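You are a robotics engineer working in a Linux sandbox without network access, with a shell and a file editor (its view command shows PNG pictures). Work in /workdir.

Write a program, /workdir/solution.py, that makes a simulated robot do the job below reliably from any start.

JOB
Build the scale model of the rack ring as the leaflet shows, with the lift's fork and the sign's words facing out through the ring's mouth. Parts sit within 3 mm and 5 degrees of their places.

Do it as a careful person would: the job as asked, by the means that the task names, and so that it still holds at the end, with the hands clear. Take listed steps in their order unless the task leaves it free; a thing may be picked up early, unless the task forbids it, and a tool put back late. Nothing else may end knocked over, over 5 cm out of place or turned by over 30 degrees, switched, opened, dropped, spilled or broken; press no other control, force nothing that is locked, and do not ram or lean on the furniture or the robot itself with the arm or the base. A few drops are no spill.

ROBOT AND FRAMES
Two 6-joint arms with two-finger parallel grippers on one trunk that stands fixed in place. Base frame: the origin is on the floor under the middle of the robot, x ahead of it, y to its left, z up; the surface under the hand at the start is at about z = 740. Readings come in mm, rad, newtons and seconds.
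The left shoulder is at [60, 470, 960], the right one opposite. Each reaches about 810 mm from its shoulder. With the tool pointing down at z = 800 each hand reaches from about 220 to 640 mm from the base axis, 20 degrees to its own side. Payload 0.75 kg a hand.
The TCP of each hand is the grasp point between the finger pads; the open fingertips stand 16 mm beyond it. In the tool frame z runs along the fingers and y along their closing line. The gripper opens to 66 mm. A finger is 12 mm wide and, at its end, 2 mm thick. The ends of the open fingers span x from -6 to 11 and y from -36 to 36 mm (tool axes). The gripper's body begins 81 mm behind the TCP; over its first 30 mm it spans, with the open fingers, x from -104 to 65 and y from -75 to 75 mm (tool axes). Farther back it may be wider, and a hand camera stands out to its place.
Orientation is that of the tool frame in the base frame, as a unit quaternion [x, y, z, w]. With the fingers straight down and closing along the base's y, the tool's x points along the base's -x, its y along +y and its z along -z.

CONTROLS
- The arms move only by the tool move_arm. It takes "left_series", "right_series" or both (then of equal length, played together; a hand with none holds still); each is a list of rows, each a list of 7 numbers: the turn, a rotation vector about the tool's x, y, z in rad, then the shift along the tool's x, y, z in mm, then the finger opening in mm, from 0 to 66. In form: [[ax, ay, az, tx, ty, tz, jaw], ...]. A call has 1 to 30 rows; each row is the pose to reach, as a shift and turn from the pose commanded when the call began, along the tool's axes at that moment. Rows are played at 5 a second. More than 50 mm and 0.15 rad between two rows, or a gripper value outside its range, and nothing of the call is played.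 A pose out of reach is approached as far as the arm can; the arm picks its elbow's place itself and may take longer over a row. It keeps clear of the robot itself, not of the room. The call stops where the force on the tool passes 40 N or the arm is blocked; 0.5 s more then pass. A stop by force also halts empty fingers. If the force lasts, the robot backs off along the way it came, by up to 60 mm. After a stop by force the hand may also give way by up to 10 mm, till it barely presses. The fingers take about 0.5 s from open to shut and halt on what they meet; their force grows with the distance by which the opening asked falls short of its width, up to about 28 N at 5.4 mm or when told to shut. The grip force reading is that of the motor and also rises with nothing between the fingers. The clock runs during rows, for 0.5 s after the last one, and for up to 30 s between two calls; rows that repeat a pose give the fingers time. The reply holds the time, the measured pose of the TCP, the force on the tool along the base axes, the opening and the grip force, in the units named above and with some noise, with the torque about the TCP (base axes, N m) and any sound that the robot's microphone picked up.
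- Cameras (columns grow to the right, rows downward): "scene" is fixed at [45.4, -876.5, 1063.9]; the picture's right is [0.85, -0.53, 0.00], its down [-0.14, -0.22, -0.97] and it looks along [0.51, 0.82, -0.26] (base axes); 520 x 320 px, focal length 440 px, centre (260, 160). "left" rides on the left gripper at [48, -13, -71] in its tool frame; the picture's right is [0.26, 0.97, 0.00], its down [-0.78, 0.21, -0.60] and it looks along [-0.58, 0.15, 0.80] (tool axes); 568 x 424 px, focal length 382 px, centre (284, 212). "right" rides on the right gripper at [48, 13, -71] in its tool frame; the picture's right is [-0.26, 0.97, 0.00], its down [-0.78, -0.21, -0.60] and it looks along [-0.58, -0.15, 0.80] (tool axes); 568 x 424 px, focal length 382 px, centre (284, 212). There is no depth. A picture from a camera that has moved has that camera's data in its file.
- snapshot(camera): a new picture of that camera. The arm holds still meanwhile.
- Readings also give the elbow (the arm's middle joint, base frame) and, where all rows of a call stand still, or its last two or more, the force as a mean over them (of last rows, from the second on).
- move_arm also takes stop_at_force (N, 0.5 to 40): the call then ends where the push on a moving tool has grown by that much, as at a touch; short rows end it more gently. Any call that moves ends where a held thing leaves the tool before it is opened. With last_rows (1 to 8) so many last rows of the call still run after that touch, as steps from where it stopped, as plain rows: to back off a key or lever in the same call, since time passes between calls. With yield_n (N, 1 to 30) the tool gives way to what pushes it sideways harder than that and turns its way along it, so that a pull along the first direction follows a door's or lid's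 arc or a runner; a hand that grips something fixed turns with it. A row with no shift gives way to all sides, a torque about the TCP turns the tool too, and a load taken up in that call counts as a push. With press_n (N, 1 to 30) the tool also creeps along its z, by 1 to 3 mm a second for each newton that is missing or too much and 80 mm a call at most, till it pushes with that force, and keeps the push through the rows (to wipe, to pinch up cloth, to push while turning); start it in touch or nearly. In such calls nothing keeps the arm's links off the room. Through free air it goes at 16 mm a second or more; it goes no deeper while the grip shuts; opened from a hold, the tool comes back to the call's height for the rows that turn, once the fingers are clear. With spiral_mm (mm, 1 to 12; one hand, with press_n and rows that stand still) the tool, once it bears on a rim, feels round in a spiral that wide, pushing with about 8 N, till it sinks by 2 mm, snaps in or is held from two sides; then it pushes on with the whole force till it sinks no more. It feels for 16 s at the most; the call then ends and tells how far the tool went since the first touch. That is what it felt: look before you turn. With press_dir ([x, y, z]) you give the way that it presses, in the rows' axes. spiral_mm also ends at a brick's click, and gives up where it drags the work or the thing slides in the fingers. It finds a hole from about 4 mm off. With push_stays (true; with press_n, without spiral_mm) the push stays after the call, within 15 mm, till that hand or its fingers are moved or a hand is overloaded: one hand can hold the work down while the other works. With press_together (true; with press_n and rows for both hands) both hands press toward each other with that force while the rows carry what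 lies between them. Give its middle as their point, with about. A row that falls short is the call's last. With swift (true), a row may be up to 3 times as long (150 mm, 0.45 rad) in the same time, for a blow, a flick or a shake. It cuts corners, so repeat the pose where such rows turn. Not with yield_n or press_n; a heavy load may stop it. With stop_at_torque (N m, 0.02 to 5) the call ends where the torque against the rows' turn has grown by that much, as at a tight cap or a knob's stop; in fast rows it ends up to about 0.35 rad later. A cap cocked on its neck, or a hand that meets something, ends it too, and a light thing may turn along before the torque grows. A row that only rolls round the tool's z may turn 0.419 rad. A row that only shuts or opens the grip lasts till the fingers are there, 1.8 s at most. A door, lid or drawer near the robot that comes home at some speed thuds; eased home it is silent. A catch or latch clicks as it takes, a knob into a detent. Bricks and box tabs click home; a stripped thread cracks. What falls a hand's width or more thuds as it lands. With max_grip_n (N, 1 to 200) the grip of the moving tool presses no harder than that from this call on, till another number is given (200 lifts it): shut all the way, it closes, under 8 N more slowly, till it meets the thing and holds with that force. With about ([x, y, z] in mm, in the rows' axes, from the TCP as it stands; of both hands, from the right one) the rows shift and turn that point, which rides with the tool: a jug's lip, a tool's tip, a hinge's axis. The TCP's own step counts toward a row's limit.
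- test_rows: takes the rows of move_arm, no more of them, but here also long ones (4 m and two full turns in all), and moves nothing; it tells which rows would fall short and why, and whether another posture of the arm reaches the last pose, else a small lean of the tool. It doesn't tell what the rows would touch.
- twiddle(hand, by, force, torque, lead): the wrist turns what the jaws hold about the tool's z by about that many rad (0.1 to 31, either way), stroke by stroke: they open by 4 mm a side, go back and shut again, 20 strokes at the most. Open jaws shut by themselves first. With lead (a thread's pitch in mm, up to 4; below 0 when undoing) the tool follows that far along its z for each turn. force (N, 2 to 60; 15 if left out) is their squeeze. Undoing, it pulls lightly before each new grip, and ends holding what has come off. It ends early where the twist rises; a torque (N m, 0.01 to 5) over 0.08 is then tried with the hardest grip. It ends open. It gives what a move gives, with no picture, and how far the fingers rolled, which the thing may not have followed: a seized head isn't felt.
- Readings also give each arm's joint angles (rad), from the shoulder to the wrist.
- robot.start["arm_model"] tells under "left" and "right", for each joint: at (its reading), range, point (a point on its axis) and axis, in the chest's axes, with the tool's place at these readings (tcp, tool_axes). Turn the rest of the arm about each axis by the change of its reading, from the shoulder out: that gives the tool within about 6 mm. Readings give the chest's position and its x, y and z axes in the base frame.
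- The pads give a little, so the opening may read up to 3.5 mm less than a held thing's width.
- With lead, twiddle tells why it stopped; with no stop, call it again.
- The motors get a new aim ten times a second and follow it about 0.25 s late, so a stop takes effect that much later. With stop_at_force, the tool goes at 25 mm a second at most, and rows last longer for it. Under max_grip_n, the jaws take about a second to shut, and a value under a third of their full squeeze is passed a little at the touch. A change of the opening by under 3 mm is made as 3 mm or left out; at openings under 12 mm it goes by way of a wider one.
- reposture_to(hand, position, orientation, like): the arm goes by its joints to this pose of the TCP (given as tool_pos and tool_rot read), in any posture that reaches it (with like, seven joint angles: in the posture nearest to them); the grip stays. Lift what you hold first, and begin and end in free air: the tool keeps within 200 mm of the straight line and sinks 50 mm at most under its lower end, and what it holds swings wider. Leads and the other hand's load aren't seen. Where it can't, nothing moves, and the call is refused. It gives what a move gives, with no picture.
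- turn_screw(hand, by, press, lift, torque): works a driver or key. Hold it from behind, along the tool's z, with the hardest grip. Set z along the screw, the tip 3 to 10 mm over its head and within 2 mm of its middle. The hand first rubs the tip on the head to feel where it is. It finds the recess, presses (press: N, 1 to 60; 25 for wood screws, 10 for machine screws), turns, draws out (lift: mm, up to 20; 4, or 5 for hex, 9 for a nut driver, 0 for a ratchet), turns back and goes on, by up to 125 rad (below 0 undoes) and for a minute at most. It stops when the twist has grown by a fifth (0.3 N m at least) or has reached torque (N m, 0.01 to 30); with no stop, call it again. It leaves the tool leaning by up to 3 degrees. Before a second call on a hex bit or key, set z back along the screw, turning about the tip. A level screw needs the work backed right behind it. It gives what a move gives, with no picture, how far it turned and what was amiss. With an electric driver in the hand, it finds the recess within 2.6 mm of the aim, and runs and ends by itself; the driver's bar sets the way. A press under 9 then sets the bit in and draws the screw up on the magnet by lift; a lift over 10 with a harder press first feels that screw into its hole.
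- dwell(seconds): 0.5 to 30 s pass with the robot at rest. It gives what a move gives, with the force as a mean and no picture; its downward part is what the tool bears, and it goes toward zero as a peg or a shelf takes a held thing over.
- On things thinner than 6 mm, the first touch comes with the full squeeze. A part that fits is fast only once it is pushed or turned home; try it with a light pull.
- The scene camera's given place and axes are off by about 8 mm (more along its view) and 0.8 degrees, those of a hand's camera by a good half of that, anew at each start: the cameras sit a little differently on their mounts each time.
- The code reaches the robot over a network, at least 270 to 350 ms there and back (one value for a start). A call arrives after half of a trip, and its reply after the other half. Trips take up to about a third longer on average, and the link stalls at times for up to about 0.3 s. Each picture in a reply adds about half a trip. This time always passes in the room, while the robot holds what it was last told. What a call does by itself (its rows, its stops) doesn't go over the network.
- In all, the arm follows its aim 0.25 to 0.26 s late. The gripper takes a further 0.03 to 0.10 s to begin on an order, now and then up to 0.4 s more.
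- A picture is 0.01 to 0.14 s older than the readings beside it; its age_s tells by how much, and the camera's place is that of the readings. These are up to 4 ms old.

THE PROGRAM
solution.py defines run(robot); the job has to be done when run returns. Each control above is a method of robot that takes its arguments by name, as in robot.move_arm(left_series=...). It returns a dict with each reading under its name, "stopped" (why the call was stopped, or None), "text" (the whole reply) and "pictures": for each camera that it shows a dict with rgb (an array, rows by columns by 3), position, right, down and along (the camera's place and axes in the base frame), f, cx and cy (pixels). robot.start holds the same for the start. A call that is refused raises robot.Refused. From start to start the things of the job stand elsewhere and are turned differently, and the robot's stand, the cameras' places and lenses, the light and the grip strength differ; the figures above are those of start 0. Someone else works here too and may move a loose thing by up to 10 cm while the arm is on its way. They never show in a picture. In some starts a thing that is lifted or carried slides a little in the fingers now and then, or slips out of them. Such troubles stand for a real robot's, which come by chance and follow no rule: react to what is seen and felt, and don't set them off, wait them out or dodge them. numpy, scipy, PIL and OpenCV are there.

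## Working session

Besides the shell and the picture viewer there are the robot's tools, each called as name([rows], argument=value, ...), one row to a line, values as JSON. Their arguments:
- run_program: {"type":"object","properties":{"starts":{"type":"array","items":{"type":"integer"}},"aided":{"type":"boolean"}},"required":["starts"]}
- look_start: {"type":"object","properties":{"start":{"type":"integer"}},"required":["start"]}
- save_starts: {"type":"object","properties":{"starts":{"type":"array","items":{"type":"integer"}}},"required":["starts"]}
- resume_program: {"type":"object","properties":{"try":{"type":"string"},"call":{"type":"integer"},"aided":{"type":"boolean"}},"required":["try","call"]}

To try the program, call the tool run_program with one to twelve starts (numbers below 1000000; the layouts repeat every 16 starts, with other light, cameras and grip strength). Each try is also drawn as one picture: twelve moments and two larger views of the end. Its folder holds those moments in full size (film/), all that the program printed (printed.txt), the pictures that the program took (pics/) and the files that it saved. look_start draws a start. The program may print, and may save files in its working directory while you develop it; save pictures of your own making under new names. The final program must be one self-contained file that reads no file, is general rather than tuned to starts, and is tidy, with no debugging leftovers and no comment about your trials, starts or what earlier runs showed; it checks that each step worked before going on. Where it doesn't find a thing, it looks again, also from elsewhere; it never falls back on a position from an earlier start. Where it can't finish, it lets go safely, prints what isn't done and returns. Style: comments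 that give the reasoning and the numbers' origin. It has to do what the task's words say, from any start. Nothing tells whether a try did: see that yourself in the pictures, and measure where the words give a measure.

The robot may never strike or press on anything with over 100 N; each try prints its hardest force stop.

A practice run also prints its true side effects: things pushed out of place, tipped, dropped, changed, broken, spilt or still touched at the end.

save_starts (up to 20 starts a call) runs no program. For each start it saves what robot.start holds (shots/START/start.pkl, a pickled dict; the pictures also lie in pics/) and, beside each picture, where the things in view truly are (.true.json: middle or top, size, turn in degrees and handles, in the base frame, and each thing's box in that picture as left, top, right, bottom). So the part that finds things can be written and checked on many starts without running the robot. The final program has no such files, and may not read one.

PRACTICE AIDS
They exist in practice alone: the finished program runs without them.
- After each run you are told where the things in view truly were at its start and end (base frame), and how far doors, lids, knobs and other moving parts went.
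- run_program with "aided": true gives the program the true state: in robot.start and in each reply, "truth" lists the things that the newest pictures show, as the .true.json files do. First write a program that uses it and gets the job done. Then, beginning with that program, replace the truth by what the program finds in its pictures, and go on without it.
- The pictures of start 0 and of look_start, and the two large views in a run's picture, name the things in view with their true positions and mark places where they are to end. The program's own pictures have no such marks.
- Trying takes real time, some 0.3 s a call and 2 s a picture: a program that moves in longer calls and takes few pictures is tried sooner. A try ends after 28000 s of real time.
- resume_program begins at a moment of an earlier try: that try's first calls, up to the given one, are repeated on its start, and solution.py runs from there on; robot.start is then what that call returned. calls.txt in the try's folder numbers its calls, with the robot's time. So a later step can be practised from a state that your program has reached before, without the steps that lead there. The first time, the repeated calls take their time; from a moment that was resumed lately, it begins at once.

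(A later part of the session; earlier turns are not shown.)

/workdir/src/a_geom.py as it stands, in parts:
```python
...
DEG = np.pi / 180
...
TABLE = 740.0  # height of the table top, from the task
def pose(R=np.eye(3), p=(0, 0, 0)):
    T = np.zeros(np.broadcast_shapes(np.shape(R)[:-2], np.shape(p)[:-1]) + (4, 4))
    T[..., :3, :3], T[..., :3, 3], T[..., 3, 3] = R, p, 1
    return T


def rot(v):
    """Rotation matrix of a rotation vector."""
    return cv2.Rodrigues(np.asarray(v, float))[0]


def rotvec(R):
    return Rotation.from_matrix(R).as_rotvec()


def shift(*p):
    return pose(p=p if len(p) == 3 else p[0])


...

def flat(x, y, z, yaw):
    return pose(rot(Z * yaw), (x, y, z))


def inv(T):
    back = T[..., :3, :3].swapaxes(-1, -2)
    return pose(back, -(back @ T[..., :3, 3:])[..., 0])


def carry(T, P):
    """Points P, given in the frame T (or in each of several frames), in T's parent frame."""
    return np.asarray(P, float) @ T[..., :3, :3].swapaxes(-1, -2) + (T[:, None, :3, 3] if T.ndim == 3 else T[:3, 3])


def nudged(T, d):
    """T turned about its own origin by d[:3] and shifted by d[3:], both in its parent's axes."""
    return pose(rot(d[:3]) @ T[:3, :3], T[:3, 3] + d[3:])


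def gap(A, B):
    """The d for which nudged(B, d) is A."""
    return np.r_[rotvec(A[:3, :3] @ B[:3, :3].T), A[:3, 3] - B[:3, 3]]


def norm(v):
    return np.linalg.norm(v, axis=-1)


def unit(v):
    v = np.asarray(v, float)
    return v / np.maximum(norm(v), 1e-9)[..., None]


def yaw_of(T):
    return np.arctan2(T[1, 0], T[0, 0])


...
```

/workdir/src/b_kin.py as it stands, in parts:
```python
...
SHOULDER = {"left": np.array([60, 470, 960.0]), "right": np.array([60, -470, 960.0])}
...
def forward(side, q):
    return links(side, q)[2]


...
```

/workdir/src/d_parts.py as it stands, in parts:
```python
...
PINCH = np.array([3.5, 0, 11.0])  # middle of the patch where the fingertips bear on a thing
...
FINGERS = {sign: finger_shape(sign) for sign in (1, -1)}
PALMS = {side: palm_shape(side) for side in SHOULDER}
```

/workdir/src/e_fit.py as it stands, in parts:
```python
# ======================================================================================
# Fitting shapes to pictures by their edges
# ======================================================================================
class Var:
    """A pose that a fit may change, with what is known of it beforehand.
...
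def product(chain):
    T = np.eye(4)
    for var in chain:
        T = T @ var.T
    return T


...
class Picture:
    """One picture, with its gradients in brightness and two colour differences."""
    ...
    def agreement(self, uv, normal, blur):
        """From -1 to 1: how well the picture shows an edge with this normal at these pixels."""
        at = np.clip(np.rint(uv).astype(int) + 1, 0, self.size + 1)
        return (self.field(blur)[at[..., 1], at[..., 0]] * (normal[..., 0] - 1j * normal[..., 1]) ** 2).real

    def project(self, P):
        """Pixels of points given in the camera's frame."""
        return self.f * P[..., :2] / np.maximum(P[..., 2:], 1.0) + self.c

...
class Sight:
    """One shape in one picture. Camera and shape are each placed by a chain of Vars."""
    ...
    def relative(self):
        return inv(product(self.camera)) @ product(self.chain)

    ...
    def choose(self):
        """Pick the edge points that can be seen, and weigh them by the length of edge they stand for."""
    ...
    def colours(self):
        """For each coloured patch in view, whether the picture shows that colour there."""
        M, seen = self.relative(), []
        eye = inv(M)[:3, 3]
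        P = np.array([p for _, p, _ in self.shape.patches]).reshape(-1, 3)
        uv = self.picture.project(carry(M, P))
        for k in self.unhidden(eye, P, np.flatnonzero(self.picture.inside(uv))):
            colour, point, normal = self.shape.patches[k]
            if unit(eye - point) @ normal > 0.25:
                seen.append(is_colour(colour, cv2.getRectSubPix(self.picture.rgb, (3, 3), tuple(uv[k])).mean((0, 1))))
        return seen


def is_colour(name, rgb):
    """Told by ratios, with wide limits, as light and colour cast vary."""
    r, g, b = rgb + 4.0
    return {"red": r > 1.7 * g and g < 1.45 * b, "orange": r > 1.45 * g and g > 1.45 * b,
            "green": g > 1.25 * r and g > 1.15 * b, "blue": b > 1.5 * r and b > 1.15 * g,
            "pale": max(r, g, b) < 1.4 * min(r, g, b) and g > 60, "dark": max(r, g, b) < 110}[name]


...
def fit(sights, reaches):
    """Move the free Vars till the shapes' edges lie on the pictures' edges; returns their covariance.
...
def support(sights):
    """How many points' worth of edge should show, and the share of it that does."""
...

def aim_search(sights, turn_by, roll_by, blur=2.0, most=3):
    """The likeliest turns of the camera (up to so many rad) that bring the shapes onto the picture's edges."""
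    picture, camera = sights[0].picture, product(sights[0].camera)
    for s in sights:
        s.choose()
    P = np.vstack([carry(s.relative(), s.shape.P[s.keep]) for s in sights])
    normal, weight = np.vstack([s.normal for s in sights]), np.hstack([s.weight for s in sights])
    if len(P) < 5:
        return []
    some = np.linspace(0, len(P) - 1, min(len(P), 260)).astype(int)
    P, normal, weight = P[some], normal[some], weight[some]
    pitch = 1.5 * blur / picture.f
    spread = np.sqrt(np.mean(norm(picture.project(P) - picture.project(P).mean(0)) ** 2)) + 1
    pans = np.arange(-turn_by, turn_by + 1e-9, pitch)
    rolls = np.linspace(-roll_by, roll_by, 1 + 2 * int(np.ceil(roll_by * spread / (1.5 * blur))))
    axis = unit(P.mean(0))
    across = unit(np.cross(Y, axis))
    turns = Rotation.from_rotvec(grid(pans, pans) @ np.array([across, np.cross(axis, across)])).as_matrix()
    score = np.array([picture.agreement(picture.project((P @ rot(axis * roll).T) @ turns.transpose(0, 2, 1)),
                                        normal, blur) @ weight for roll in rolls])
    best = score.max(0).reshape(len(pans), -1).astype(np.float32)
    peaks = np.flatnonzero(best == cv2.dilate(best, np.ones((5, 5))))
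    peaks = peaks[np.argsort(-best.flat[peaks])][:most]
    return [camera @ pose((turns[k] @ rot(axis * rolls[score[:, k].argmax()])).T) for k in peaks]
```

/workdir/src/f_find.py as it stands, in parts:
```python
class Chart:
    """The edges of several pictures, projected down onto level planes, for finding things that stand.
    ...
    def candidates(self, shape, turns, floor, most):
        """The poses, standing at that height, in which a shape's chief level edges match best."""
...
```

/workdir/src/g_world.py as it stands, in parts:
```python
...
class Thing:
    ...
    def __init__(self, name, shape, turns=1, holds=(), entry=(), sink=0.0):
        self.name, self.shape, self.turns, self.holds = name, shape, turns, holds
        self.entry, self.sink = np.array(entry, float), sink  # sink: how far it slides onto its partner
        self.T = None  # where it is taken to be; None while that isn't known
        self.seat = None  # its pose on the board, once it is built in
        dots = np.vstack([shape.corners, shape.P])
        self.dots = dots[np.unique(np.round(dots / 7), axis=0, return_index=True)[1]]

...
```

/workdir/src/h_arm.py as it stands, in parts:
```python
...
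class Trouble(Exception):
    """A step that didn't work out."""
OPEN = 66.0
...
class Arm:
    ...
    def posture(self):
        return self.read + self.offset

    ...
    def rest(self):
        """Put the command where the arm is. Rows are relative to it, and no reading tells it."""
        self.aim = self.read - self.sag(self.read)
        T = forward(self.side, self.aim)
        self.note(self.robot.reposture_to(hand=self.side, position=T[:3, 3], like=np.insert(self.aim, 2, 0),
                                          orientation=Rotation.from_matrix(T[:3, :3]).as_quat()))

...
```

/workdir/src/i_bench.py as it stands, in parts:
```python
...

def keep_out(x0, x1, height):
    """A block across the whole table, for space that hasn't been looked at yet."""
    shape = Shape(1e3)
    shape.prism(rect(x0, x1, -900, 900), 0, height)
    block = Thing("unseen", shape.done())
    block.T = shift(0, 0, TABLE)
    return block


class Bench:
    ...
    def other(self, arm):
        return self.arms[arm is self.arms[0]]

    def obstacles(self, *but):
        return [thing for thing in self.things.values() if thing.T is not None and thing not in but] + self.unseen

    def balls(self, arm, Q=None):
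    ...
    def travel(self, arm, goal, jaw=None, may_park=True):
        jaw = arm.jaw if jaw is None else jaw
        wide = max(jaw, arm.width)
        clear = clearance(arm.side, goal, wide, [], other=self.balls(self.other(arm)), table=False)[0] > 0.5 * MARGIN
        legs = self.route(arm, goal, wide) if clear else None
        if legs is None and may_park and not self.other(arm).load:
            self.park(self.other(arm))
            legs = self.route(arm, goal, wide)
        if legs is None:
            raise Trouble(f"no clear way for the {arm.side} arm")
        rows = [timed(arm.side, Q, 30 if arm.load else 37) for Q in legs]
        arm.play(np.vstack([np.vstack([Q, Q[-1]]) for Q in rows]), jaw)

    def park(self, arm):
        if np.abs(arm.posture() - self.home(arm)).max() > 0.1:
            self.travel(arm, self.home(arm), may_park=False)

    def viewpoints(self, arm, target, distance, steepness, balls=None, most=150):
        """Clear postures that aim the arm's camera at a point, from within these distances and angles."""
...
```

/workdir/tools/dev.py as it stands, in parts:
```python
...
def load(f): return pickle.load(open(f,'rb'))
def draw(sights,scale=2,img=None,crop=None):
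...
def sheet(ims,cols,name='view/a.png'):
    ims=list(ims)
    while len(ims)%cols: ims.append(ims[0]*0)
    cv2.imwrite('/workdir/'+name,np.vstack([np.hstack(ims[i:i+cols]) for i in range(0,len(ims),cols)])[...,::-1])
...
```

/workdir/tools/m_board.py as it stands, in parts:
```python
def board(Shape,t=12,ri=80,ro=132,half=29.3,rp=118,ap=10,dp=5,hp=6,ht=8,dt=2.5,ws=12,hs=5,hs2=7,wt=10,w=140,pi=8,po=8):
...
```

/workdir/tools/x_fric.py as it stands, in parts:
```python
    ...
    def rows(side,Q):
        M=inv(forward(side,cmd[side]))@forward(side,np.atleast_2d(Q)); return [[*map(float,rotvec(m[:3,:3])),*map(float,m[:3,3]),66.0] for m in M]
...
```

View /workdir/start0/pics/000_scene.png

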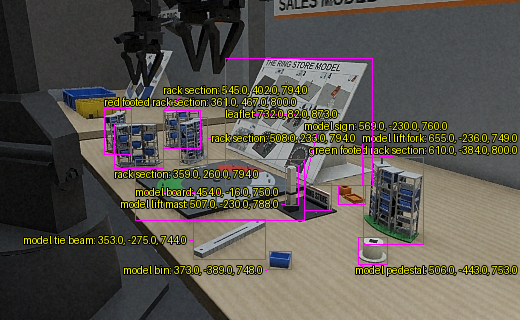

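```bash
cd /workdir && cat tools/dev.py tools/layout.py tools/cal3.py tools/cal2.py tools/x_servo.py tools/mont.py; ls runs runs/*6 | head -80; ls view; python - <<'E'
import json
d=json.load(open('shots/0/pics/'+[f for f in __import__('os').listdir('shots/0/pics') if 'scene.true' in f][0]))
print(json.dumps(d)[:3500])
E
```

```text
import glob,pickle,sys,os
_ns=globals()
for _f in sorted(glob.glob('/workdir/src/*.py')):
    exec(compile(open(_f).read(),_f,'exec'),_ns)
np.set_printoptions(precision=2,suppress=True,linewidth=200)
def load(f): return pickle.load(open(f,'rb'))
def draw(sights,scale=2,img=None,crop=None):
    p=sights[0].picture
    im=cv2.resize(p.rgb,None,fx=scale,fy=scale,interpolation=cv2.INTER_CUBIC) if img is None else img
    for s in sights:
        s.measure(3)
        if not len(s.keep): continue
        miss,sure=s.errors(0.9)
        for uv,k,w in zip(s.uv,sure,s.weight):
            c=(0,255,0) if k>0.5 else (255,0,0)
            cv2.circle(im,tuple((((uv+0.5)*scale-0.5)*16).astype(int)),16 if scale>1.5 else 8,c,-1,cv2.LINE_AA,4)
    if crop:
        uv=np.vstack([s.uv for s in sights[:1]]); c=(uv.min(0)+uv.max(0))/2*scale if len(uv) else np.array([284,212])*scale
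        im=cv2.getRectSubPix(im,(crop,crop),tuple(c))
    return im
def sheet(ims,cols,name='view/a.png'):
    ims=list(ims)
    while len(ims)%cols: ims.append(ims[0]*0)
    cv2.imwrite('/workdir/'+name,np.vstack([np.hstack(ims[i:i+cols]) for i in range(0,len(ims),cols)])[...,::-1])
def true_pose(t): return flat(t['centre'][0],t['centre'][1],t['foot_top_z'][0],t['yaw']*DEG)
import json
NAMES={'model board':'board','leaflet':'leaflet','model pedestal':'pedestal','model lift mast':'mast','model lift fork':'fork','model bin':'bin','red footed rack section':'red-footed rack section','green footed rack section':'green-footed rack section','model tie beam':'tie beam','model sign':'sign'}
def truth_of(s):
    th={}
    for f in glob.glob(f'/workdir/shots/{s}/pics/*.true.json'):
        for t in json.load(open(f))['things']: th[(t['name'],tuple(t['centre']))]=t
    return list(th.values())
def layout(s,W=None):
    W=W or make_things(); k=0
    for t in sorted(truth_of(s),key=lambda t:t['centre']):
        if t['name']=='rack section': k+=1; W[f'plain rack section {k}'].T=true_pose(t)
        else: W[NAMES[t['name']]].T=true_pose(t)
    W['holder'].T=W['mast'].T@shift(0,0,-4)
    if W['leaflet'].T is None: b=W['board'].T; W['leaflet'].T=flat(b[0,3]+275,b[1,3],TABLE,-90*DEG)
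    return W
__name__='x'; exec(open('/workdir/tools/cal2.py').read())
u=np.r_[[1/DEG]*3,1,1,1]
for side in ('left','right'):
  cs=[c for c in cal if c['side']==side]
  for c in cs:
    c['qg']=inverse(side,c['given']@inv(M0[side])); c['g']=gravity(side,c['qg'])
    qc=inverse(side,pose(c['cmd'][1],c['cmd'][0])); c['e']=c['qr']-qc
  for flex,lash in ((0,0),(1,0),(1,1)):
    pri=np.r_[1e-4,1e-4,1e-4,5,5,5,[0.05]*5,1e-4,0.03,0.03,0.1,5,5,5,[1e-6+flex*0.01]*6,[1e-6+lash*0.1]*6]
    def res(x,raw=False):
        out=[]
        for c in cs:
            C=nudged(c['B'],x[:6])@inv(c['B'])@c['C']
            r=gap(C,forward(side,c['qg']+x[6:12]+x[18:24]*c['g']+x[24:30]*c['e'])@nudged(M0[side],x[12:18]))
            L=np.linalg.cholesky(np.linalg.inv(c['cov']+np.diag([5e-4**2]*3+[0.15**2]*3))).T
            out.append(r if raw else L@r)
        return np.array(out) if raw else np.r_[np.ravel(out),x/pri]
    s=least_squares(res,np.zeros(30),x_scale=pri,loss='soft_l1'); x=s.x; r=res(x,True)
    print(side,flex,lash,round(s.cost,1),np.median(np.abs(r),0)*u*1.48,'B',x[3:6],'d',x[6:12]/DEG,'M',x[12:18]*u,'flex',x[18:24]*1000,'lash',x[24:])
    if flex and not lash: pickle.dump(nudged(M0[side],x[12:18]),open(f'data/mount6_{side}.pkl','wb'))
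  if side=='left':
    for c,rr in zip(cs,r): print(c['tag'],rr*u,np.sqrt(np.diag(c['cov']))*u,c['e']*1000,c['g'][1:5])
exec(open('/workdir/tools/dev.py').read()); exec(open('/workdir/tools/pfit.py').read()); exec(open('/workdir/tools/m_board.py').read())
from scipy.optimize import least_squares
M0={'left':pose(rot(np.array([-31.19,-24.02,72.45])*DEG),(48.05,-12.8,-70.9)),'right':pose(rot(np.array([-25.71,-33.41,100.87])*DEG),(48.05,12.8,-70.9))}
cal=[c for c in load('data/cal6.pkl') if c['tag'].startswith('cal') and c['q'][1]>0.5]
cal=[c for c in cal if not (c['side']=='right' and int(c['f'].split('v_r')[1][:3])>=23)]
def model(x,c,src):
    k=0 if c['side']=='left' else 1; p=x[6+18*k:24+18*k]
    q=c['qr'] if src=='read' else inverse(c['side'],c['given']@inv(M0[c['side']]))
    T=forward(c['side'],q+p[:6]); T=nudged(shift(SHOULDER[c['side']]),p[12:])@shift(-SHOULDER[c['side']])@T
    return T@nudged(M0[c['side']],p[6:12])
for c in cal: c['qr']=joints_read(c['side'],c['read'])
def solve(src,base,cal):
    pri=np.r_[1e-4,1e-4,0.02,5,5,5,np.tile(np.r_[[0.05]*5,1e-4,0.03,0.03,0.1,5,5,5,[base*2e-3]*3,[base]*3],2)]
    def res(x,raw=False):
        out=[]
        for c in cal:
            C=nudged(c['B'],x[:6])@inv(c['B'])@c['C']; r=gap(C,model(x,c,src))
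            L=np.linalg.cholesky(np.linalg.inv(c['cov']+np.diag([7e-4**2]*3+[0.2**2]*3))).T
            out.append(r if raw else L@r)
        return np.array(out) if raw else np.r_[np.ravel(out),x/pri]
    s=least_squares(res,np.zeros(42),x_scale=pri,loss='soft_l1')
    r=res(s.x,True); print(src,base,'cost',round(s.cost,1),'med',np.median(np.abs(r),0)*np.r_[[1/DEG]*3,1,1,1]*1.48)
    u=np.r_[[1/DEG]*3,1,1,1]
    print('  board',s.x[:6]*u)
    for k in (0,1): p=s.x[6+18*k:24+18*k]; print('  ',p[:6]/DEG,p[6:12]*u,p[12:]*u)
    return s.x
if __name__=='__main__':
    for src in ('read','given'):
        for base in (1e-3,2): x=solve(src,base,cal)
    x=solve('read',1e-3,cal)
    pickle.dump({s:nudged(M0[s],x[12+18*k:18+18*k]) for k,s in enumerate(('left','right'))},open('data/mount6.pkl','wb'))


import pickle
def run(robot):
    np.set_printoptions(precision=1,suppress=True,linewidth=200)
    down=pose(np.diag([-1.,1,-1])); u=np.r_[[1000]*3,1,1,1]
    for side,poses in (('right',[shift(380,-230,900)@down, shift(420,-60,950)@turn(np.array([0.5,-0.3,0]))@down, shift(560,-200,930)@turn(np.array([0.3,-0.6,0]))@down]),):
        a=Arm(robot,side); a.rest()
        for T in poses:
            a.play(timed(side,np.linspace(a.posture(),a.solve(T),40),38))
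            for k in range(8):
                side_step=np.array([1.5,0,0])*(k>=4)
                top=shift(0,0,9)@shift(side_step)@T
                Q=np.r_[a.solve(np.array([top,top])),timed(side,a.line(shift(0,0,4)@T,top),2.5)]
                a.play(Q); e=[gap(a.tool(),shift(0,0,4)@T)*u]
                for h in (2,0):
                    a.slide((shift(0,0,h)@T)[:3,3]-a.tool()[:3,3]); e.append(gap(a.tool(),shift(0,0,h)@T)*u)
                print(*e,(a.read-a.aim-a.sag(a.read))*1000)
            print()
import sys
from PIL import Image, ImageDraw
dst,cols,s,rot=sys.argv[1],int(sys.argv[2]),float(sys.argv[3]),int(sys.argv[4])
fs=sys.argv[5:]
ims=[Image.open(f).convert('RGB') for f in fs]
w=int(max(i.width for i in ims)*s);h=int(max(i.height for i in ims)*s)
W=Image.new('RGB',(w*cols,h*((len(ims)+cols-1)//cols)))
for k,(f,i) in enumerate(zip(fs,ims)):
    i=i.resize((int(i.width*s),int(i.height*s)),Image.LANCZOS).rotate(rot)
    ImageDraw.Draw(i).text((3,3),f.split('/')[-1],fill=(255,0,255))
    W.paste(i,((k%cols)*w,(k//cols)*h))
W.save(dst)
runs:
002_start1
003_start0
004_start9
005_start6
006_start6
007_start6
008_start6
009_start6
010_start6
011_start6
012_start6

runs/005_start6:
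calls.txt
film
film.png
pics
printed.txt
solution.py
v_l000_rackA_146_88.pkl
v_l000_rackA_146_88.png
v_l001_rackA_236_20.pkl
v_l001_rackA_236_20.png
v_l002_rackA_236_50.pkl
v_l002_rackA_236_50.png
v_l003_rackA_416_50.pkl
v_l003_rackA_416_50.png
v_l004_rackA_146_40.pkl
v_l004_rackA_146_40.png
v_l005_rackA_326_40.pkl
v_l005_rackA_326_40.png
v_l006_rackA_191_35.pkl
v_l006_rackA_191_35.png
v_l007_rackA_281_35.pkl
v_l007_rackA_281_35.png
v_l008_rackA_461_35.pkl
v_l008_rackA_461_35.png
v_l009_rackA_416_70.pkl
v_l009_rackA_416_70.png
v_l010_rackB_90_88.pkl
v_l010_rackB_90_88.png
v_l011_rackB_180_50.pkl
v_l011_rackB_180_50.png
v_l012_rackB_360_50.pkl
v_l012_rackB_360_50.png
v_l013_rackB_90_40.pkl
v_l013_rackB_90_40.png
v_l014_rackB_270_40.pkl
v_l014_rackB_270_40.png
v_l015_rackB_225_35.pkl
v_l015_rackB_225_35.png
v_l016_rackB_315_35.pkl
v_l016_rackB_315_35.png
v_l017_rackB_405_35.pkl
v_l017_rackB_405_35.png
v_l018_rackB_360_70.pkl
v_l018_rackB_360_70.png
v_l019_red_-22_88.pkl
v_l019_red_-22_88.png
v_l020_red_68_20.pkl
v_l020_red_68_20.png
v_l021_red_68_50.pkl
v_l021_red_68_50.png
v_l022_red_248_50.pkl
v_l022_red_248_50.png
v_l023_red_-22_40.pkl
v_l023_red_-22_40.png
v_l024_red_158_40.pkl
v_l024_red_158_40.png
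v_l025_red_23_35.pkl
v_l025_red_23_35.png
v_l026_red_113_35.pkl
v_l026_red_113_35.png
v_l027_red_203_35.pkl
v_l027_red_203_35.png
v_l028_red_248_70.pkl
v_l028_red_248_70.png
v_l029_board_120_75.pkl
v_l029_board_120_75.png
a.png
b.png
c.png
d.png
e.png
sc0.png
sc1.png
{"time_s": 0.0, "things": [{"name": "model board", "centre": [454.0, -16.0, 750.0], "size": [280.0, 280.0, 20.0], "yaw": -177.0, "tilt": 0, "foot_top_z": [740.0, 760.0], "box": [135, 159, 304, 220]}, {"name": "red footed rack section", "centre": [361.0, 467.0, 800.0], "size": [125.0, 54.0, 120.0], "yaw": -127.0, "tilt": 0, "foot_top_z": [740.0, 860.0], "box": [104, 108, 131, 154]}, {"name": "rack section", "centre": [359.0, 260.0, 794.0], "size": [125.0, 54.0, 108.0], "yaw": -23.0, "tilt": 0, "foot_top_z": [740.0, 848.0], "box": [114, 123, 163, 168]}, {"name": "rack section", "centre": [545.0, 402.0, 794.0], "size": [125.0, 54.0, 108.0], "yaw": -11.0, "tilt": 0, "foot_top_z": [740.0, 848.0], "box": [163, 110, 200, 148]}, {"name": "rack section", "centre": [508.0, 233.0, 794.0], "size": [125.0, 54.0, 108.0], "yaw": -138.0, "tilt": 0, "foot_top_z": [740.0, 848.0], "box": [179, 117, 207, 165]}, {"name": "green footed rack section", "centre": [610.0, -384.0, 800.0], "size": [125.0, 54.0, 120.0], "yaw": 82.0, "tilt": 0, "foot_top_z": [740.0, 860.0], "box": [363, 157, 423, 244]}, {"name": "model pedestal", "centre": [506.0, -443.0, 753.0], "size": [42.0, 42.0, 26.0], "yaw": 34.0, "tilt": 0, "foot_top_z": [740.0, 766.0], "box": [358, 237, 387, 264]}, {"name": "model lift mast", "centre": [507.0, -230.0, 788.0], "size": [18.0, 18.0, 88.0], "yaw": -90.0, "tilt": 0, "foot_top_z": [744.0, 832.0], "box": [285, 165, 298, 205]}, {"name": "model lift fork", "centre": [655.0, -236.0, 749.0], "size": [26.0, 64.0, 18.0], "yaw":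 -9.0, "tilt": 0, "foot_top_z": [740.0, 758.0], "box": [338, 185, 365, 204]}, {"name": "model bin", "centre": [373.0, -389.0, 748.0], "size": [20.0, 30.0, 16.0], "yaw": 45.0, "tilt": 0, "foot_top_z": [740.0, 756.0], "box": [269, 251, 291, 269]}, {"name": "model tie beam", "centre": [353.0, -275.0, 744.0], "size": [151.0, 22.0, 9.0], "yaw": -161.0, "tilt": 0, "foot_top_z": [740.0, 749.0], "box": [193, 219, 265, 259]}, {"name": "model sign", "centre": [569.0, -230.0, 760.0], "size": [80.0, 3.0, 32.0], "yaw": -90.0, "tilt": 0, "foot_top_z": [744.0, 776.0], "box": [304, 183, 331, 210]}, {"name": "leaflet", "centre": [732.0, 82.0, 873.0], "size": [420.0, 193.0, 265.0], "yaw": -89.0, "tilt": 0, "foot_top_z": [740.0, 1005.0], "box": [225, 58, 372, 185]}]}
```

```bash
cd /workdir && ls runs/004_start9/*.png | head -70; ls runs/006_start6/*.png | wc -l; ls runs/005_start6/*.png | sed -n 30,120p | xargs -n1 basename | tr '\n' ' '; python tools/mont.py view/a.png 3 0.9 0 shots/0/pics/000_left.png shots/0/pics/000_right.png shots/1/pics/000_left.png shots/1/pics/000_right.png shots/2/pics/000_left.png shots/2/pics/000_right.png
```

```text
runs/004_start9/film.png
runs/004_start9/v_r000_leaf_-192_40.png
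runs/004_start9/v_r001_leaf_-192_40.png
runs/004_start9/v_r002_leaf_-192_40.png
runs/004_start9/v_r003_leaf_-192_40.png
runs/004_start9/v_r004_leaf_-192_40.png
runs/004_start9/v_r005_leaf_-192_40.png
runs/004_start9/v_r006_pedestal_200_88.png
runs/004_start9/v_r007_pedestal_180_55.png
runs/004_start9/v_r008_pedestal_270_55.png
runs/004_start9/v_r009_pedestal_90_55.png
runs/004_start9/v_r010_pedestal_0_60.png
runs/004_start9/v_r011_pedestal_225_30.png
runs/004_start9/v_r012_pedestal_135_30.png
runs/004_start9/v_r013_pedestal_300_30.png
runs/004_start9/v_r014_bin_200_88.png
runs/004_start9/v_r015_bin_180_55.png
runs/004_start9/v_r016_bin_270_55.png
runs/004_start9/v_r017_bin_90_55.png
runs/004_start9/v_r018_bin_0_60.png
runs/004_start9/v_r019_fork_180_55.png
runs/004_start9/v_r020_fork_90_55.png
runs/004_start9/v_r021_mast_200_88.png
runs/004_start9/v_r022_mast_180_55.png
runs/004_start9/v_r023_mast_270_55.png
runs/004_start9/v_r024_mast_90_55.png
runs/004_start9/v_r025_mast_0_60.png
runs/004_start9/v_r026_mast_225_30.png
runs/004_start9/v_r027_mast_135_30.png
runs/004_start9/v_r028_mast_300_30.png
runs/004_start9/v_r029_sign_200_88.png
runs/004_start9/v_r030_sign_180_55.png
runs/004_start9/v_r031_sign_270_55.png
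runs/004_start9/v_r032_sign_90_55.png
runs/004_start9/v_r033_sign_0_60.png
runs/004_start9/v_r034_sign_225_30.png
runs/004_start9/v_r035_beam_200_88.png
runs/004_start9/v_r036_beam_180_55.png
runs/004_start9/v_r037_beam_270_55.png
runs/004_start9/v_r038_beam_90_55.png
runs/004_start9/v_r039_beam_0_60.png
runs/004_start9/v_r040_beam_225_30.png
runs/004_start9/v_r041_beam_135_30.png
runs/004_start9/v_r042_beam_300_30.png
150
v_l028_red_248_70.png v_l029_board_120_75.png v_l030_board_120_60.png v_l031_board_180_60.png v_l032_own66.png v_l033_own20.png v_l034_own66.png v_l035_own20.png v_l036_own66.png v_l037_own20.png v_l038_own0.png v_r000_board_240_75.png v_r001_board_240_60.png v_r002_grip_270_0.png v_r003_grip0_66.png v_r004_grip0_20.png v_r005_grip90_66.png v_r006_grip90_20.png v_r007_grip-90_66.png v_r008_grip-90_20.png 
```

View /workdir/view/a.png

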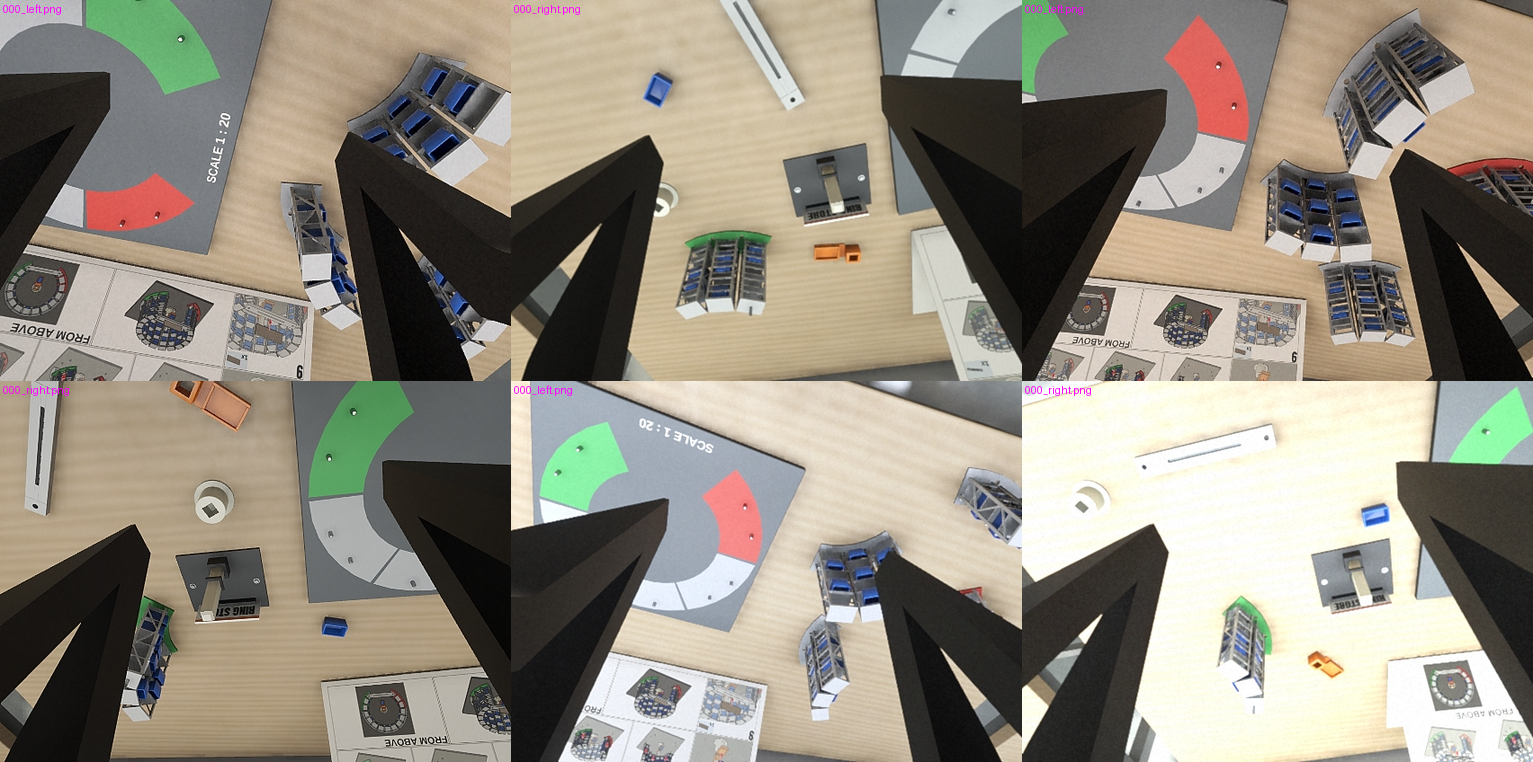

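```bash
cd /workdir && python - <<'E'
import re
p='src/a_geom.py'; s=open(p).read()
s=s.replace('''    return np.r_[rotvec(A[:3, :3] @ B[:3, :3].T), A[:3, 3] - B[:3, 3]]
''','''    turns = rotvec(A[..., :3, :3] @ B[..., :3, :3].swapaxes(-1, -2))
    return np.concatenate([turns, A[..., :3, 3] - B[..., :3, 3]], -1)
''')
s=s.replace('''def flat(x, y, z, yaw):
    return pose(rot(Z * yaw), (x, y, z))
''','''def flat(x, y, z, yaw):
    return pose(rot(Z * yaw), (x, y, z))


def changes(rows):
    """Poses from rows of three turns (degrees) and three shifts."""
    return pose(Rotation.from_rotvec(rows[:, :3] * DEG).as_matrix(), rows[:, 3:])
''')
s+='''def within(most, step):
    """Evenly spaced values from -most to most, with 0 among them."""
    return np.linspace(-most, most, 1 + 2 * int(np.ceil(most / step)))


'''
open(p,'w').write(s)

p='src/e_fit.py'; s=open(p).read()
s=s.replace('''def aim_search(''','''def scan(sights, moves, blur):
    """How well the pictures would fit if the shape were moved so (poses in its own frame)."""
    score = np.zeros(len(moves))
    for s in sights:
        s.choose()
        every = 1 + len(s.keep) // 100
        P, step, weight = s.shape.P[s.keep[::every]], s.shape.step[s.keep[::every]], s.weight[::every] * every
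        for k in range(0, len(moves), 4000):
            M = s.relative() @ moves[k:k + 4000]
            uv = s.picture.project(carry(M, P))
            along = unit(s.picture.project(carry(M, P + 0.1 * step)) - uv)
            score[k:k + 4000] += s.picture.agreement(uv, along[..., ::-1] * [1, -1], blur) @ weight
    return score


def aim_search(''')
s=s.replace('''        """For each coloured patch in view, whether the picture shows that colour there."""''','''        """For each coloured patch in view, its colour and whether the picture shows it there."""''')
s=s.replace('''                seen.append(is_colour(colour, cv2.getRectSubPix(self.picture.rgb, (3, 3), tuple(uv[k])).mean((0, 1))))''','''                rgb = cv2.getRectSubPix(self.picture.rgb, (3, 3), tuple(uv[k])).mean((0, 1))
                seen.append((colour, is_colour(colour, rgb)))''')
s=s.replace('''def scan(sights''','''def colour_match(sights):
    """The share of patches that look right, for the colour that does worst; 1 where none is in view."""
    seen = [patch for s in sights for patch in s.colours()]
    return min((np.mean([right for name, right in seen if name == colour]) for colour, _ in seen), default=1.0)


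def scan(sights''')
open(p,'w').write(s)
E
cat > src/j_look.py <<'E'
# ======================================================================================
# Looking: what the pictures tell about the arms and the things
# ======================================================================================

# Spreads for Vars: three turns (degrees) and three shifts (mm).
UNCALIBRATED = (4, 4, 4, 15, 15, 15)  # a camera, by the task's figures
CALIBRATED = (0.12, 0.12, 0.12, 0.6, 0.6, 0.6)  # a tool, by the scatter that the calibration leaves
MOUNTED = (0.7, 0.7, 0.7, 5, 5, 5)  # a camera on its hand, by the task's figures
STANDING = (0.2, 0.2, 10, 5, 5, 0.5)  # a thing on a level top
SEATED = (1, 1, 2, 0.7, 0.7, 0.7)  # a part with play on its partner
GRIPPED = (1.5, 6, 2, 3, 0.7, 3)  # tool axes: the fingers leave it free to slide and to swing about y
TABLE_AREA = (180, 860, -680, 680)  # all that the arms can reach


class View:
    """A hand camera's picture, with how both arms stood when it was taken."""

    def __init__(self, arms, arm, picture):
        self.arm, self.picture = arm, picture
        self.reads, self.widths = {a: a.read for a in arms}, {a: a.width for a in arms}

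    def tool(self, arm):
        return forward(arm.side, self.reads[arm] + arm.offset)

    def camera(self):
        return self.tool(self.arm) @ self.arm.mount

    def hand(self, arm, chain):
        """The shapes of a hand whose tool is placed by this chain."""
        fingers = [(shape, chain + [Var(shift(Y * sign * self.widths[arm] / 2))]) for sign, shape in FINGERS.items()]
        return fingers + [(PALMS[arm.side], chain)]


class Scene:
    """The bench as chains of Vars; doubts gives the spreads of the things that a fit may move.

    The worker's present pose is taken as exact, so that things are found where that arm will meet them."""

    def __init__(self, bench, doubts, worker=None, tool_doubt=CALIBRATED):
        self.bench, self.doubts, self.worker, self.tool_doubt = bench, doubts, worker, tool_doubt
        self.tools, self.chains = {}, {}
        self.holders = {arm.load: arm for arm in bench.arms if arm.load}
        for thing in bench.known():
            doubt = doubts.get(thing)
            if thing in self.holders:
                hold = self.holders[thing].hold
                pivot = pose(hold[:3, :3], PINCH)
                self.chains[thing] = [Var(pivot, doubt), Var(inv(pivot) @ hold)]
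            elif thing.seat is not None:
                self.chains[thing] = self.chains[bench.board] + [Var(thing.seat, doubt)]
            else:
                self.chains[thing] = [Var(thing.T, doubt)]
                self.chains[thing][0].prior = flat(*thing.T[:2, 3], thing.floor, yaw_of(thing.T))

    def tool(self, view, arm):
        key = arm, view.reads[arm].tobytes()
        if key not in self.tools:
            exact = arm is self.worker and view.reads[arm] is arm.read
            self.tools[key] = Var(view.tool(arm), None if exact else self.tool_doubt)
        return self.tools[key]

    def chain(self, thing, view):
        return ([self.tool(view, self.holders[thing])] if thing in self.holders else []) + self.chains[thing]

    def sights(self, views, things):
        """A Sight of each of the things in each view that shows any of it."""
        sights = []
        for view in views:
            camera = [self.tool(view, view.arm), Var(view.arm.mount)]
            hands = [(*part, 0.8) for arm in view.reads for part in view.hand(arm, [self.tool(view, arm)])]
            for thing in things:
                others = [(other.shape, self.chain(other, view), -0.3) for other in self.chains if other is not thing]
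                sight = Sight(view.picture, camera, thing.shape, self.chain(thing, view), hands + others)
                sight.choose()
                sight.thing = thing
                sights += [sight] * bool(sight.weight.sum() > 2)
        return sights

    def move(self, thing, by):
        """Change a thing's pose, and what is expected of it, by a pose in its own frame."""
        var, *rest = self.chains[thing] if thing in self.holders else self.chains[thing][-1:]
        by = product(rest) @ by @ inv(product(rest))
        var.T, var.prior = var.T @ by, var.prior @ by

    def keep(self):
        """Take the fitted poses as the true ones."""
        for thing, chain in self.chains.items():
            if thing in self.holders:
                self.holders[thing].hold = product(chain)
                thing.T = self.holders[thing].tool() @ product(chain)
            else:
                thing.T = product(chain)
                if thing.seat is not None:
                    thing.seat = chain[-1].T


class Lookout(Bench):
    def look(self, arm):
        return View(self.arms, arm, Picture(self.robot.snapshot(camera=arm.side)["pictures"][arm.side]))

    def look_from(self, arm, Q, cost=0):
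        """A view from the cheapest of these postures, the way there counted in; in a list, which may be empty."""
        for q in Q[np.argsort(cost + np.abs(Q - arm.posture()).max(1))[:4]]:
            try:
                self.travel(arm, q, OPEN)
            except NoWay:
                continue
            return [self.look(arm)]
        return []

    def peek(self, arm, target, distance, steepness=(50, 90)):
        return self.look_from(arm, self.viewpoints(arm, np.asarray(target, float), distance, steepness))

    # ---- Calibration: the readings are off by a constant angle in each joint, and the board shows by how much

    def find_board(self):
        for (x, y), arm in itertools.product(((450, 0), (350, 150), (350, -150), (550, 200), (550, -200)), self.arms):
            for view in self.peek(arm, (x, y, TABLE), (380, 460)):
                chart = Chart([view.picture], [view.camera()], TABLE_AREA, 5.0)
                for self.board.T in chart.candidates(self.board.shape, 1, TABLE, 4):
                    if self.take_bearing(view):
                        return
                self.board.T = None
        raise Trouble("the board wasn't found")

    def take_bearing(self, view):
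        """Find the camera's pose over the board from the picture alone, and calibrate with it."""
        best = None
        blockers = [(shape, [Var(view.tool(view.arm))] + chain, 1.5) for shape, chain in view.hand(view.arm, [])]
        camera = Var(view.camera(), UNCALIBRATED)
        sight = Sight(view.picture, [camera], self.board.shape, [Var(self.board.T)], blockers)
        for camera.T in aim_search([sight], 0.16, 0.1, blur=4.0):
            sight.blockers = [(shape, [camera, Var(inv(view.arm.mount))] + chain, 1.5)
                              for shape, chain in view.hand(view.arm, [])]
            covariance = fit([sight], (14, 8, 4, 2))
            due, share = support([sight])
            if due > 100 and share > 0.55 and colour_match([sight]) > 0.6 and (best is None or share > best[0]):
                best = share, inv(self.board.T) @ camera.T, covariance
        if best:
            self.bearings.append((view, *best[1:]))
            self.fit_arms()
        return best is not None

    def fit_mount(self, arm, views):
        """The camera's place on the hand, from the fingers' edges."""
        camera, tried = Var(arm.mount, MOUNTED), []
        sights = [Sight(view.picture, [camera], shape, chain) for view in views for shape, chain in view.hand(arm, [])[:2]]
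        for camera.T in aim_search(sights[:2], 0.12, 0.03, blur=4.0):
            covariance = fit(sights, (14, 8, 4, 2))
            tried.append((support(sights)[1], camera.T, covariance))
        _, arm.mount, covariance = max(tried, key=lambda result: result[0])
        self.mounts[arm] = arm.mount, whitener(covariance, 0.1, 0.15)

    def fit_arms(self):
        """Least squares for the board's place and, per arm, the joints' offsets and the camera's mount."""
        views, cameras, covariances = zip(*self.bearings)
        weights = np.array([whitener(covariance, 0.03, 0.2) for covariance in covariances])
        reads, cameras = np.array([view.reads[view.arm] for view in views]), np.array(cameras)

        def residuals(x):
            seen, parts = flat(*x[:2], TABLE, x[2]) @ cameras, []
            for arm, (offset, nudge) in zip(self.arms, x[3:].reshape(2, 2, 6)):
                mount, weight = self.mounts[arm]
                own = np.array([view.arm is arm for view in views])
                if own.any():
                    reckoned = forward(arm.side, reads[own] + offset) @ nudged(mount, nudge)
                    parts.append((weights[own] @ gap(seen[own], reckoned)[..., None]).ravel())
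                parts += [offset / (np.array([1, 1, 1.5, 3, 3, 3]) * DEG), weight @ nudge]
            return np.concatenate(parts)

        start = np.r_[self.board.T[:2, 3], yaw_of(self.board.T), *(np.r_[arm.offset, np.zeros(6)] for arm in self.arms)]
        x = least_squares(residuals, start, x_scale="jac").x
        x = least_squares(residuals, x, x_scale="jac", loss="soft_l1", f_scale=2, max_nfev=30).x
        self.board.T = flat(*x[:2], TABLE, x[2])
        for arm, (offset, nudge) in zip(self.arms, x[3:].reshape(2, 2, 6)):
            arm.offset, arm.mount = offset, nudged(self.mounts[arm][0], nudge)

    def calibrate(self):
        """Six bearings per arm, from postures as unlike as possible, bring the tools to within about 1 mm."""
        self.bearings, self.mounts = [], {}
        for arm in self.arms:
            self.fit_mount(arm, [View(self.arms, arm, Picture(self.robot.start["pictures"][arm.side]))])
            arm.rest()
        self.park(self.arms[1])
        self.find_board()
        for arm in self.arms:
            self.park(self.other(arm))
            for _ in range(12):
                views = [view for view, *_ in self.bearings if view.arm is arm]
                if len(views) == 6:
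                    break
                Q = self.viewpoints(arm, self.board.T[:3, 3], (270, 380), (35, 90))
                novelty = np.min([norm((Q - view.reads[arm]) * [2, 2, 2, 1, 1.5, 0.5]) for view in views] or [0], 0)
                for view in self.look_from(arm, Q, -4 * novelty):
                    self.take_bearing(view)
            if len(views) < 4:
                raise Trouble(f"the {arm.side} arm couldn't be calibrated")
            self.fit_mount(arm, views)
            self.fit_arms()
        return [view for view, *_ in self.bearings]

    def sweep(self):
        views = []
        for arm in self.arms[::-1]:
            for x, y in ((330, 200), (600, 230), (600, 470), (330, 450)):
                views += self.peek(arm, (x, y * np.sign(SHOULDER[arm.side][1]), TABLE), (310, 380))
        return views


def whitener(covariance, degrees, mm):
    """The matrix that turns a pose's error into standard deviations, with a floor under the covariance."""
    return np.linalg.cholesky(np.linalg.inv(covariance + np.diag(np.repeat([degrees * DEG, mm], 3) ** 2))).T


E
python - <<'E'
p='/workdir/src/i_bench.py'; s=open(p).read()
s=s.replace('''def keep_out(''','''class NoWay(Trouble):
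    """No clear route was found, so nothing has moved."""


def keep_out(''')
s=s.replace('''    def obstacles(self, *but):
        return [thing for thing in self.things.values() if thing.T is not None and thing not in but] + self.unseen
''','''    def known(self):
        return [thing for thing in self.things.values() if thing.T is not None]

    def obstacles(self, *but):
        return [thing for thing in self.known() if thing not in but] + self.unseen
''')
s=s.replace('raise Trouble(f"no clear way','raise NoWay(f"no clear way')
open(p,'w').write(s)
p='/workdir/src/g_world.py'; s=open(p).read()
s=s.replace('''        self.seat = None  # its pose on the board, once it is built in
''','''        self.floor = TABLE  # the height of what it stands on
        self.seat = None  # its pose on the board, once it is built in
''')
open(p,'w').write(s)
E
cat > /tmp/t1.py <<'E'
exec(open('/workdir/tools/dev.py').read())
import time
class R: pass
ims=[]
for s in range(16):
    r=R(); r.start=load(f'/workdir/shots/{s}/start.pkl')
    b=Lookout(r); b.bearings=[]; b.mounts={}
    for arm in b.arms:
        t=time.time(); m0=arm.mount
        v=View(b.arms,arm,Picture(r.start['pictures'][arm.side])); b.fit_mount(arm,[v])
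        ss=[Sight(v.picture,[Var(arm.mount)],sh,ch) for sh,ch in v.hand(arm,[])[:2]]
        print(s,arm.side,gap(arm.mount,m0)*np.r_[[1/DEG]*3,1,1,1],np.array(support(ss)),round(time.time()-t,2))
        if s<6: ims.append(draw(ss,0.8))
sheet(ims,4)
E
python /tmp/t1.py
```

```text
0 left [-0.71 -0.31  0.06 -2.66  7.68 -3.71] [151.91   0.77] 0.27
0 right [-0.4  -0.75 -0.15 -1.82 -1.88 -4.02] [155.83   0.79] 0.27
1 left [-0.25 -0.64 -0.05 -1.46 -2.25  0.28] [152.93   0.77] 0.27
1 right [-0.51 -0.06 -0.06 -3.27 -3.4   2.74] [150.     0.81] 0.28
2 left [ 0.57 -0.43  0.36  0.86 -4.78  8.11] [143.6    0.62] 0.27
2 right [-0.09  0.58 -0.1  -4.33 -1.49  1.01] [151.09   0.77] 0.28
3 left [-0.33  0.05  0.21  5.76  1.91  0.41] [157.67   0.67] 0.28
3 right [ 0.35 -0.18 -1.4   4.05 -2.89 -2.93] [158.09   0.71] 0.25
4 left [ 0.18 -0.25  1.42  0.87  4.09 -3.88] [155.78   0.69] 0.28
4 right [-0.29  0.14  0.16 -2.01  2.1  -0.28] [153.61   0.79] 0.27
5 left [ 0.35  0.13  0.05  1.91  0.8  -4.18] [157.84   0.76] 0.28
5 right [-0.29  0.5   1.68  0.24 -3.81 -5.86] [159.6   0.5] 0.28
6 left [ 0.11  0.49  1.22 -0.84  2.58  0.93] [152.42   0.66] 0.26
6 right [ 0.18 -0.07 -0.34  0.31  2.58 -1.81] [155.71   0.84] 0.28
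7 left [-0.05  0.26 -0.2  -2.76 -6.62 -5.66] [153.89   0.79] 0.3
7 right [ 0.41 -0.25  0.12  0.43  0.86 -2.52] [156.77   0.78] 0.27
8 left [ 0.01 -0.73  1.52  4.21  3.89 -0.86] [155.69   0.68] 0.29
8 right [-0.43 -0.09 -0.91  1.17 -8.14 -4.81] [155.56   0.7 ] 0.28
9 left [-0.13  0.64  0.67 -5.56 -1.12 -0.9 ] [149.29   0.52] 0.24
9 right [-0.7   0.15  0.96 -2.7  -0.44 -0.33] [153.34   0.57] 0.22
10 left [-0.16 -0.01  1.47 -1.23  3.14 -3.53] [155.16   0.69] 0.24
10 right [ 0.17  0.1   0.14  2.31  1.6  -1.77] [157.93   0.85] 0.25
11 left [-0.47 -0.14 -0.2   0.09  2.62  0.28] [152.8    0.71] 0.25
11 right [ 0.15  0.09 -1.99  2.14 -7.17  1.89] [151.54   0.7 ] 0.21
12 left [ 0.29 -0.04  0.15  6.4   3.45 -1.12] [157.62   0.7 ] 0.27
12 right [-0.29  0.44 -0.37  1.92 -0.39 -1.65] [157.17   0.79] 0.26
13 left [ 0.8   0.26  1.86  4.86  4.28 -1.29] [156.63   0.59] 0.27
13 right [-0.06 -0.13 -0.35 -2.51  2.58  1.8 ] [150.83   0.8 ] 0.25
14 left [-0.22 -0.03 -1.97  0.78 -7.61 -0.32] [151.76   0.65] 0.28
14 right [-0.23  0.23 -0.39 -0.85  4.92 -5.56] [155.68   0.83] 0.27
15 left [ 0.44  0.12  0.12  0.22 -6.38 -2.21] [152.45   0.82] 0.25
15 right [-0.79  0.43 -1.65  3.45 -4.26  2.41] [153.49   0.69] 0.27
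```

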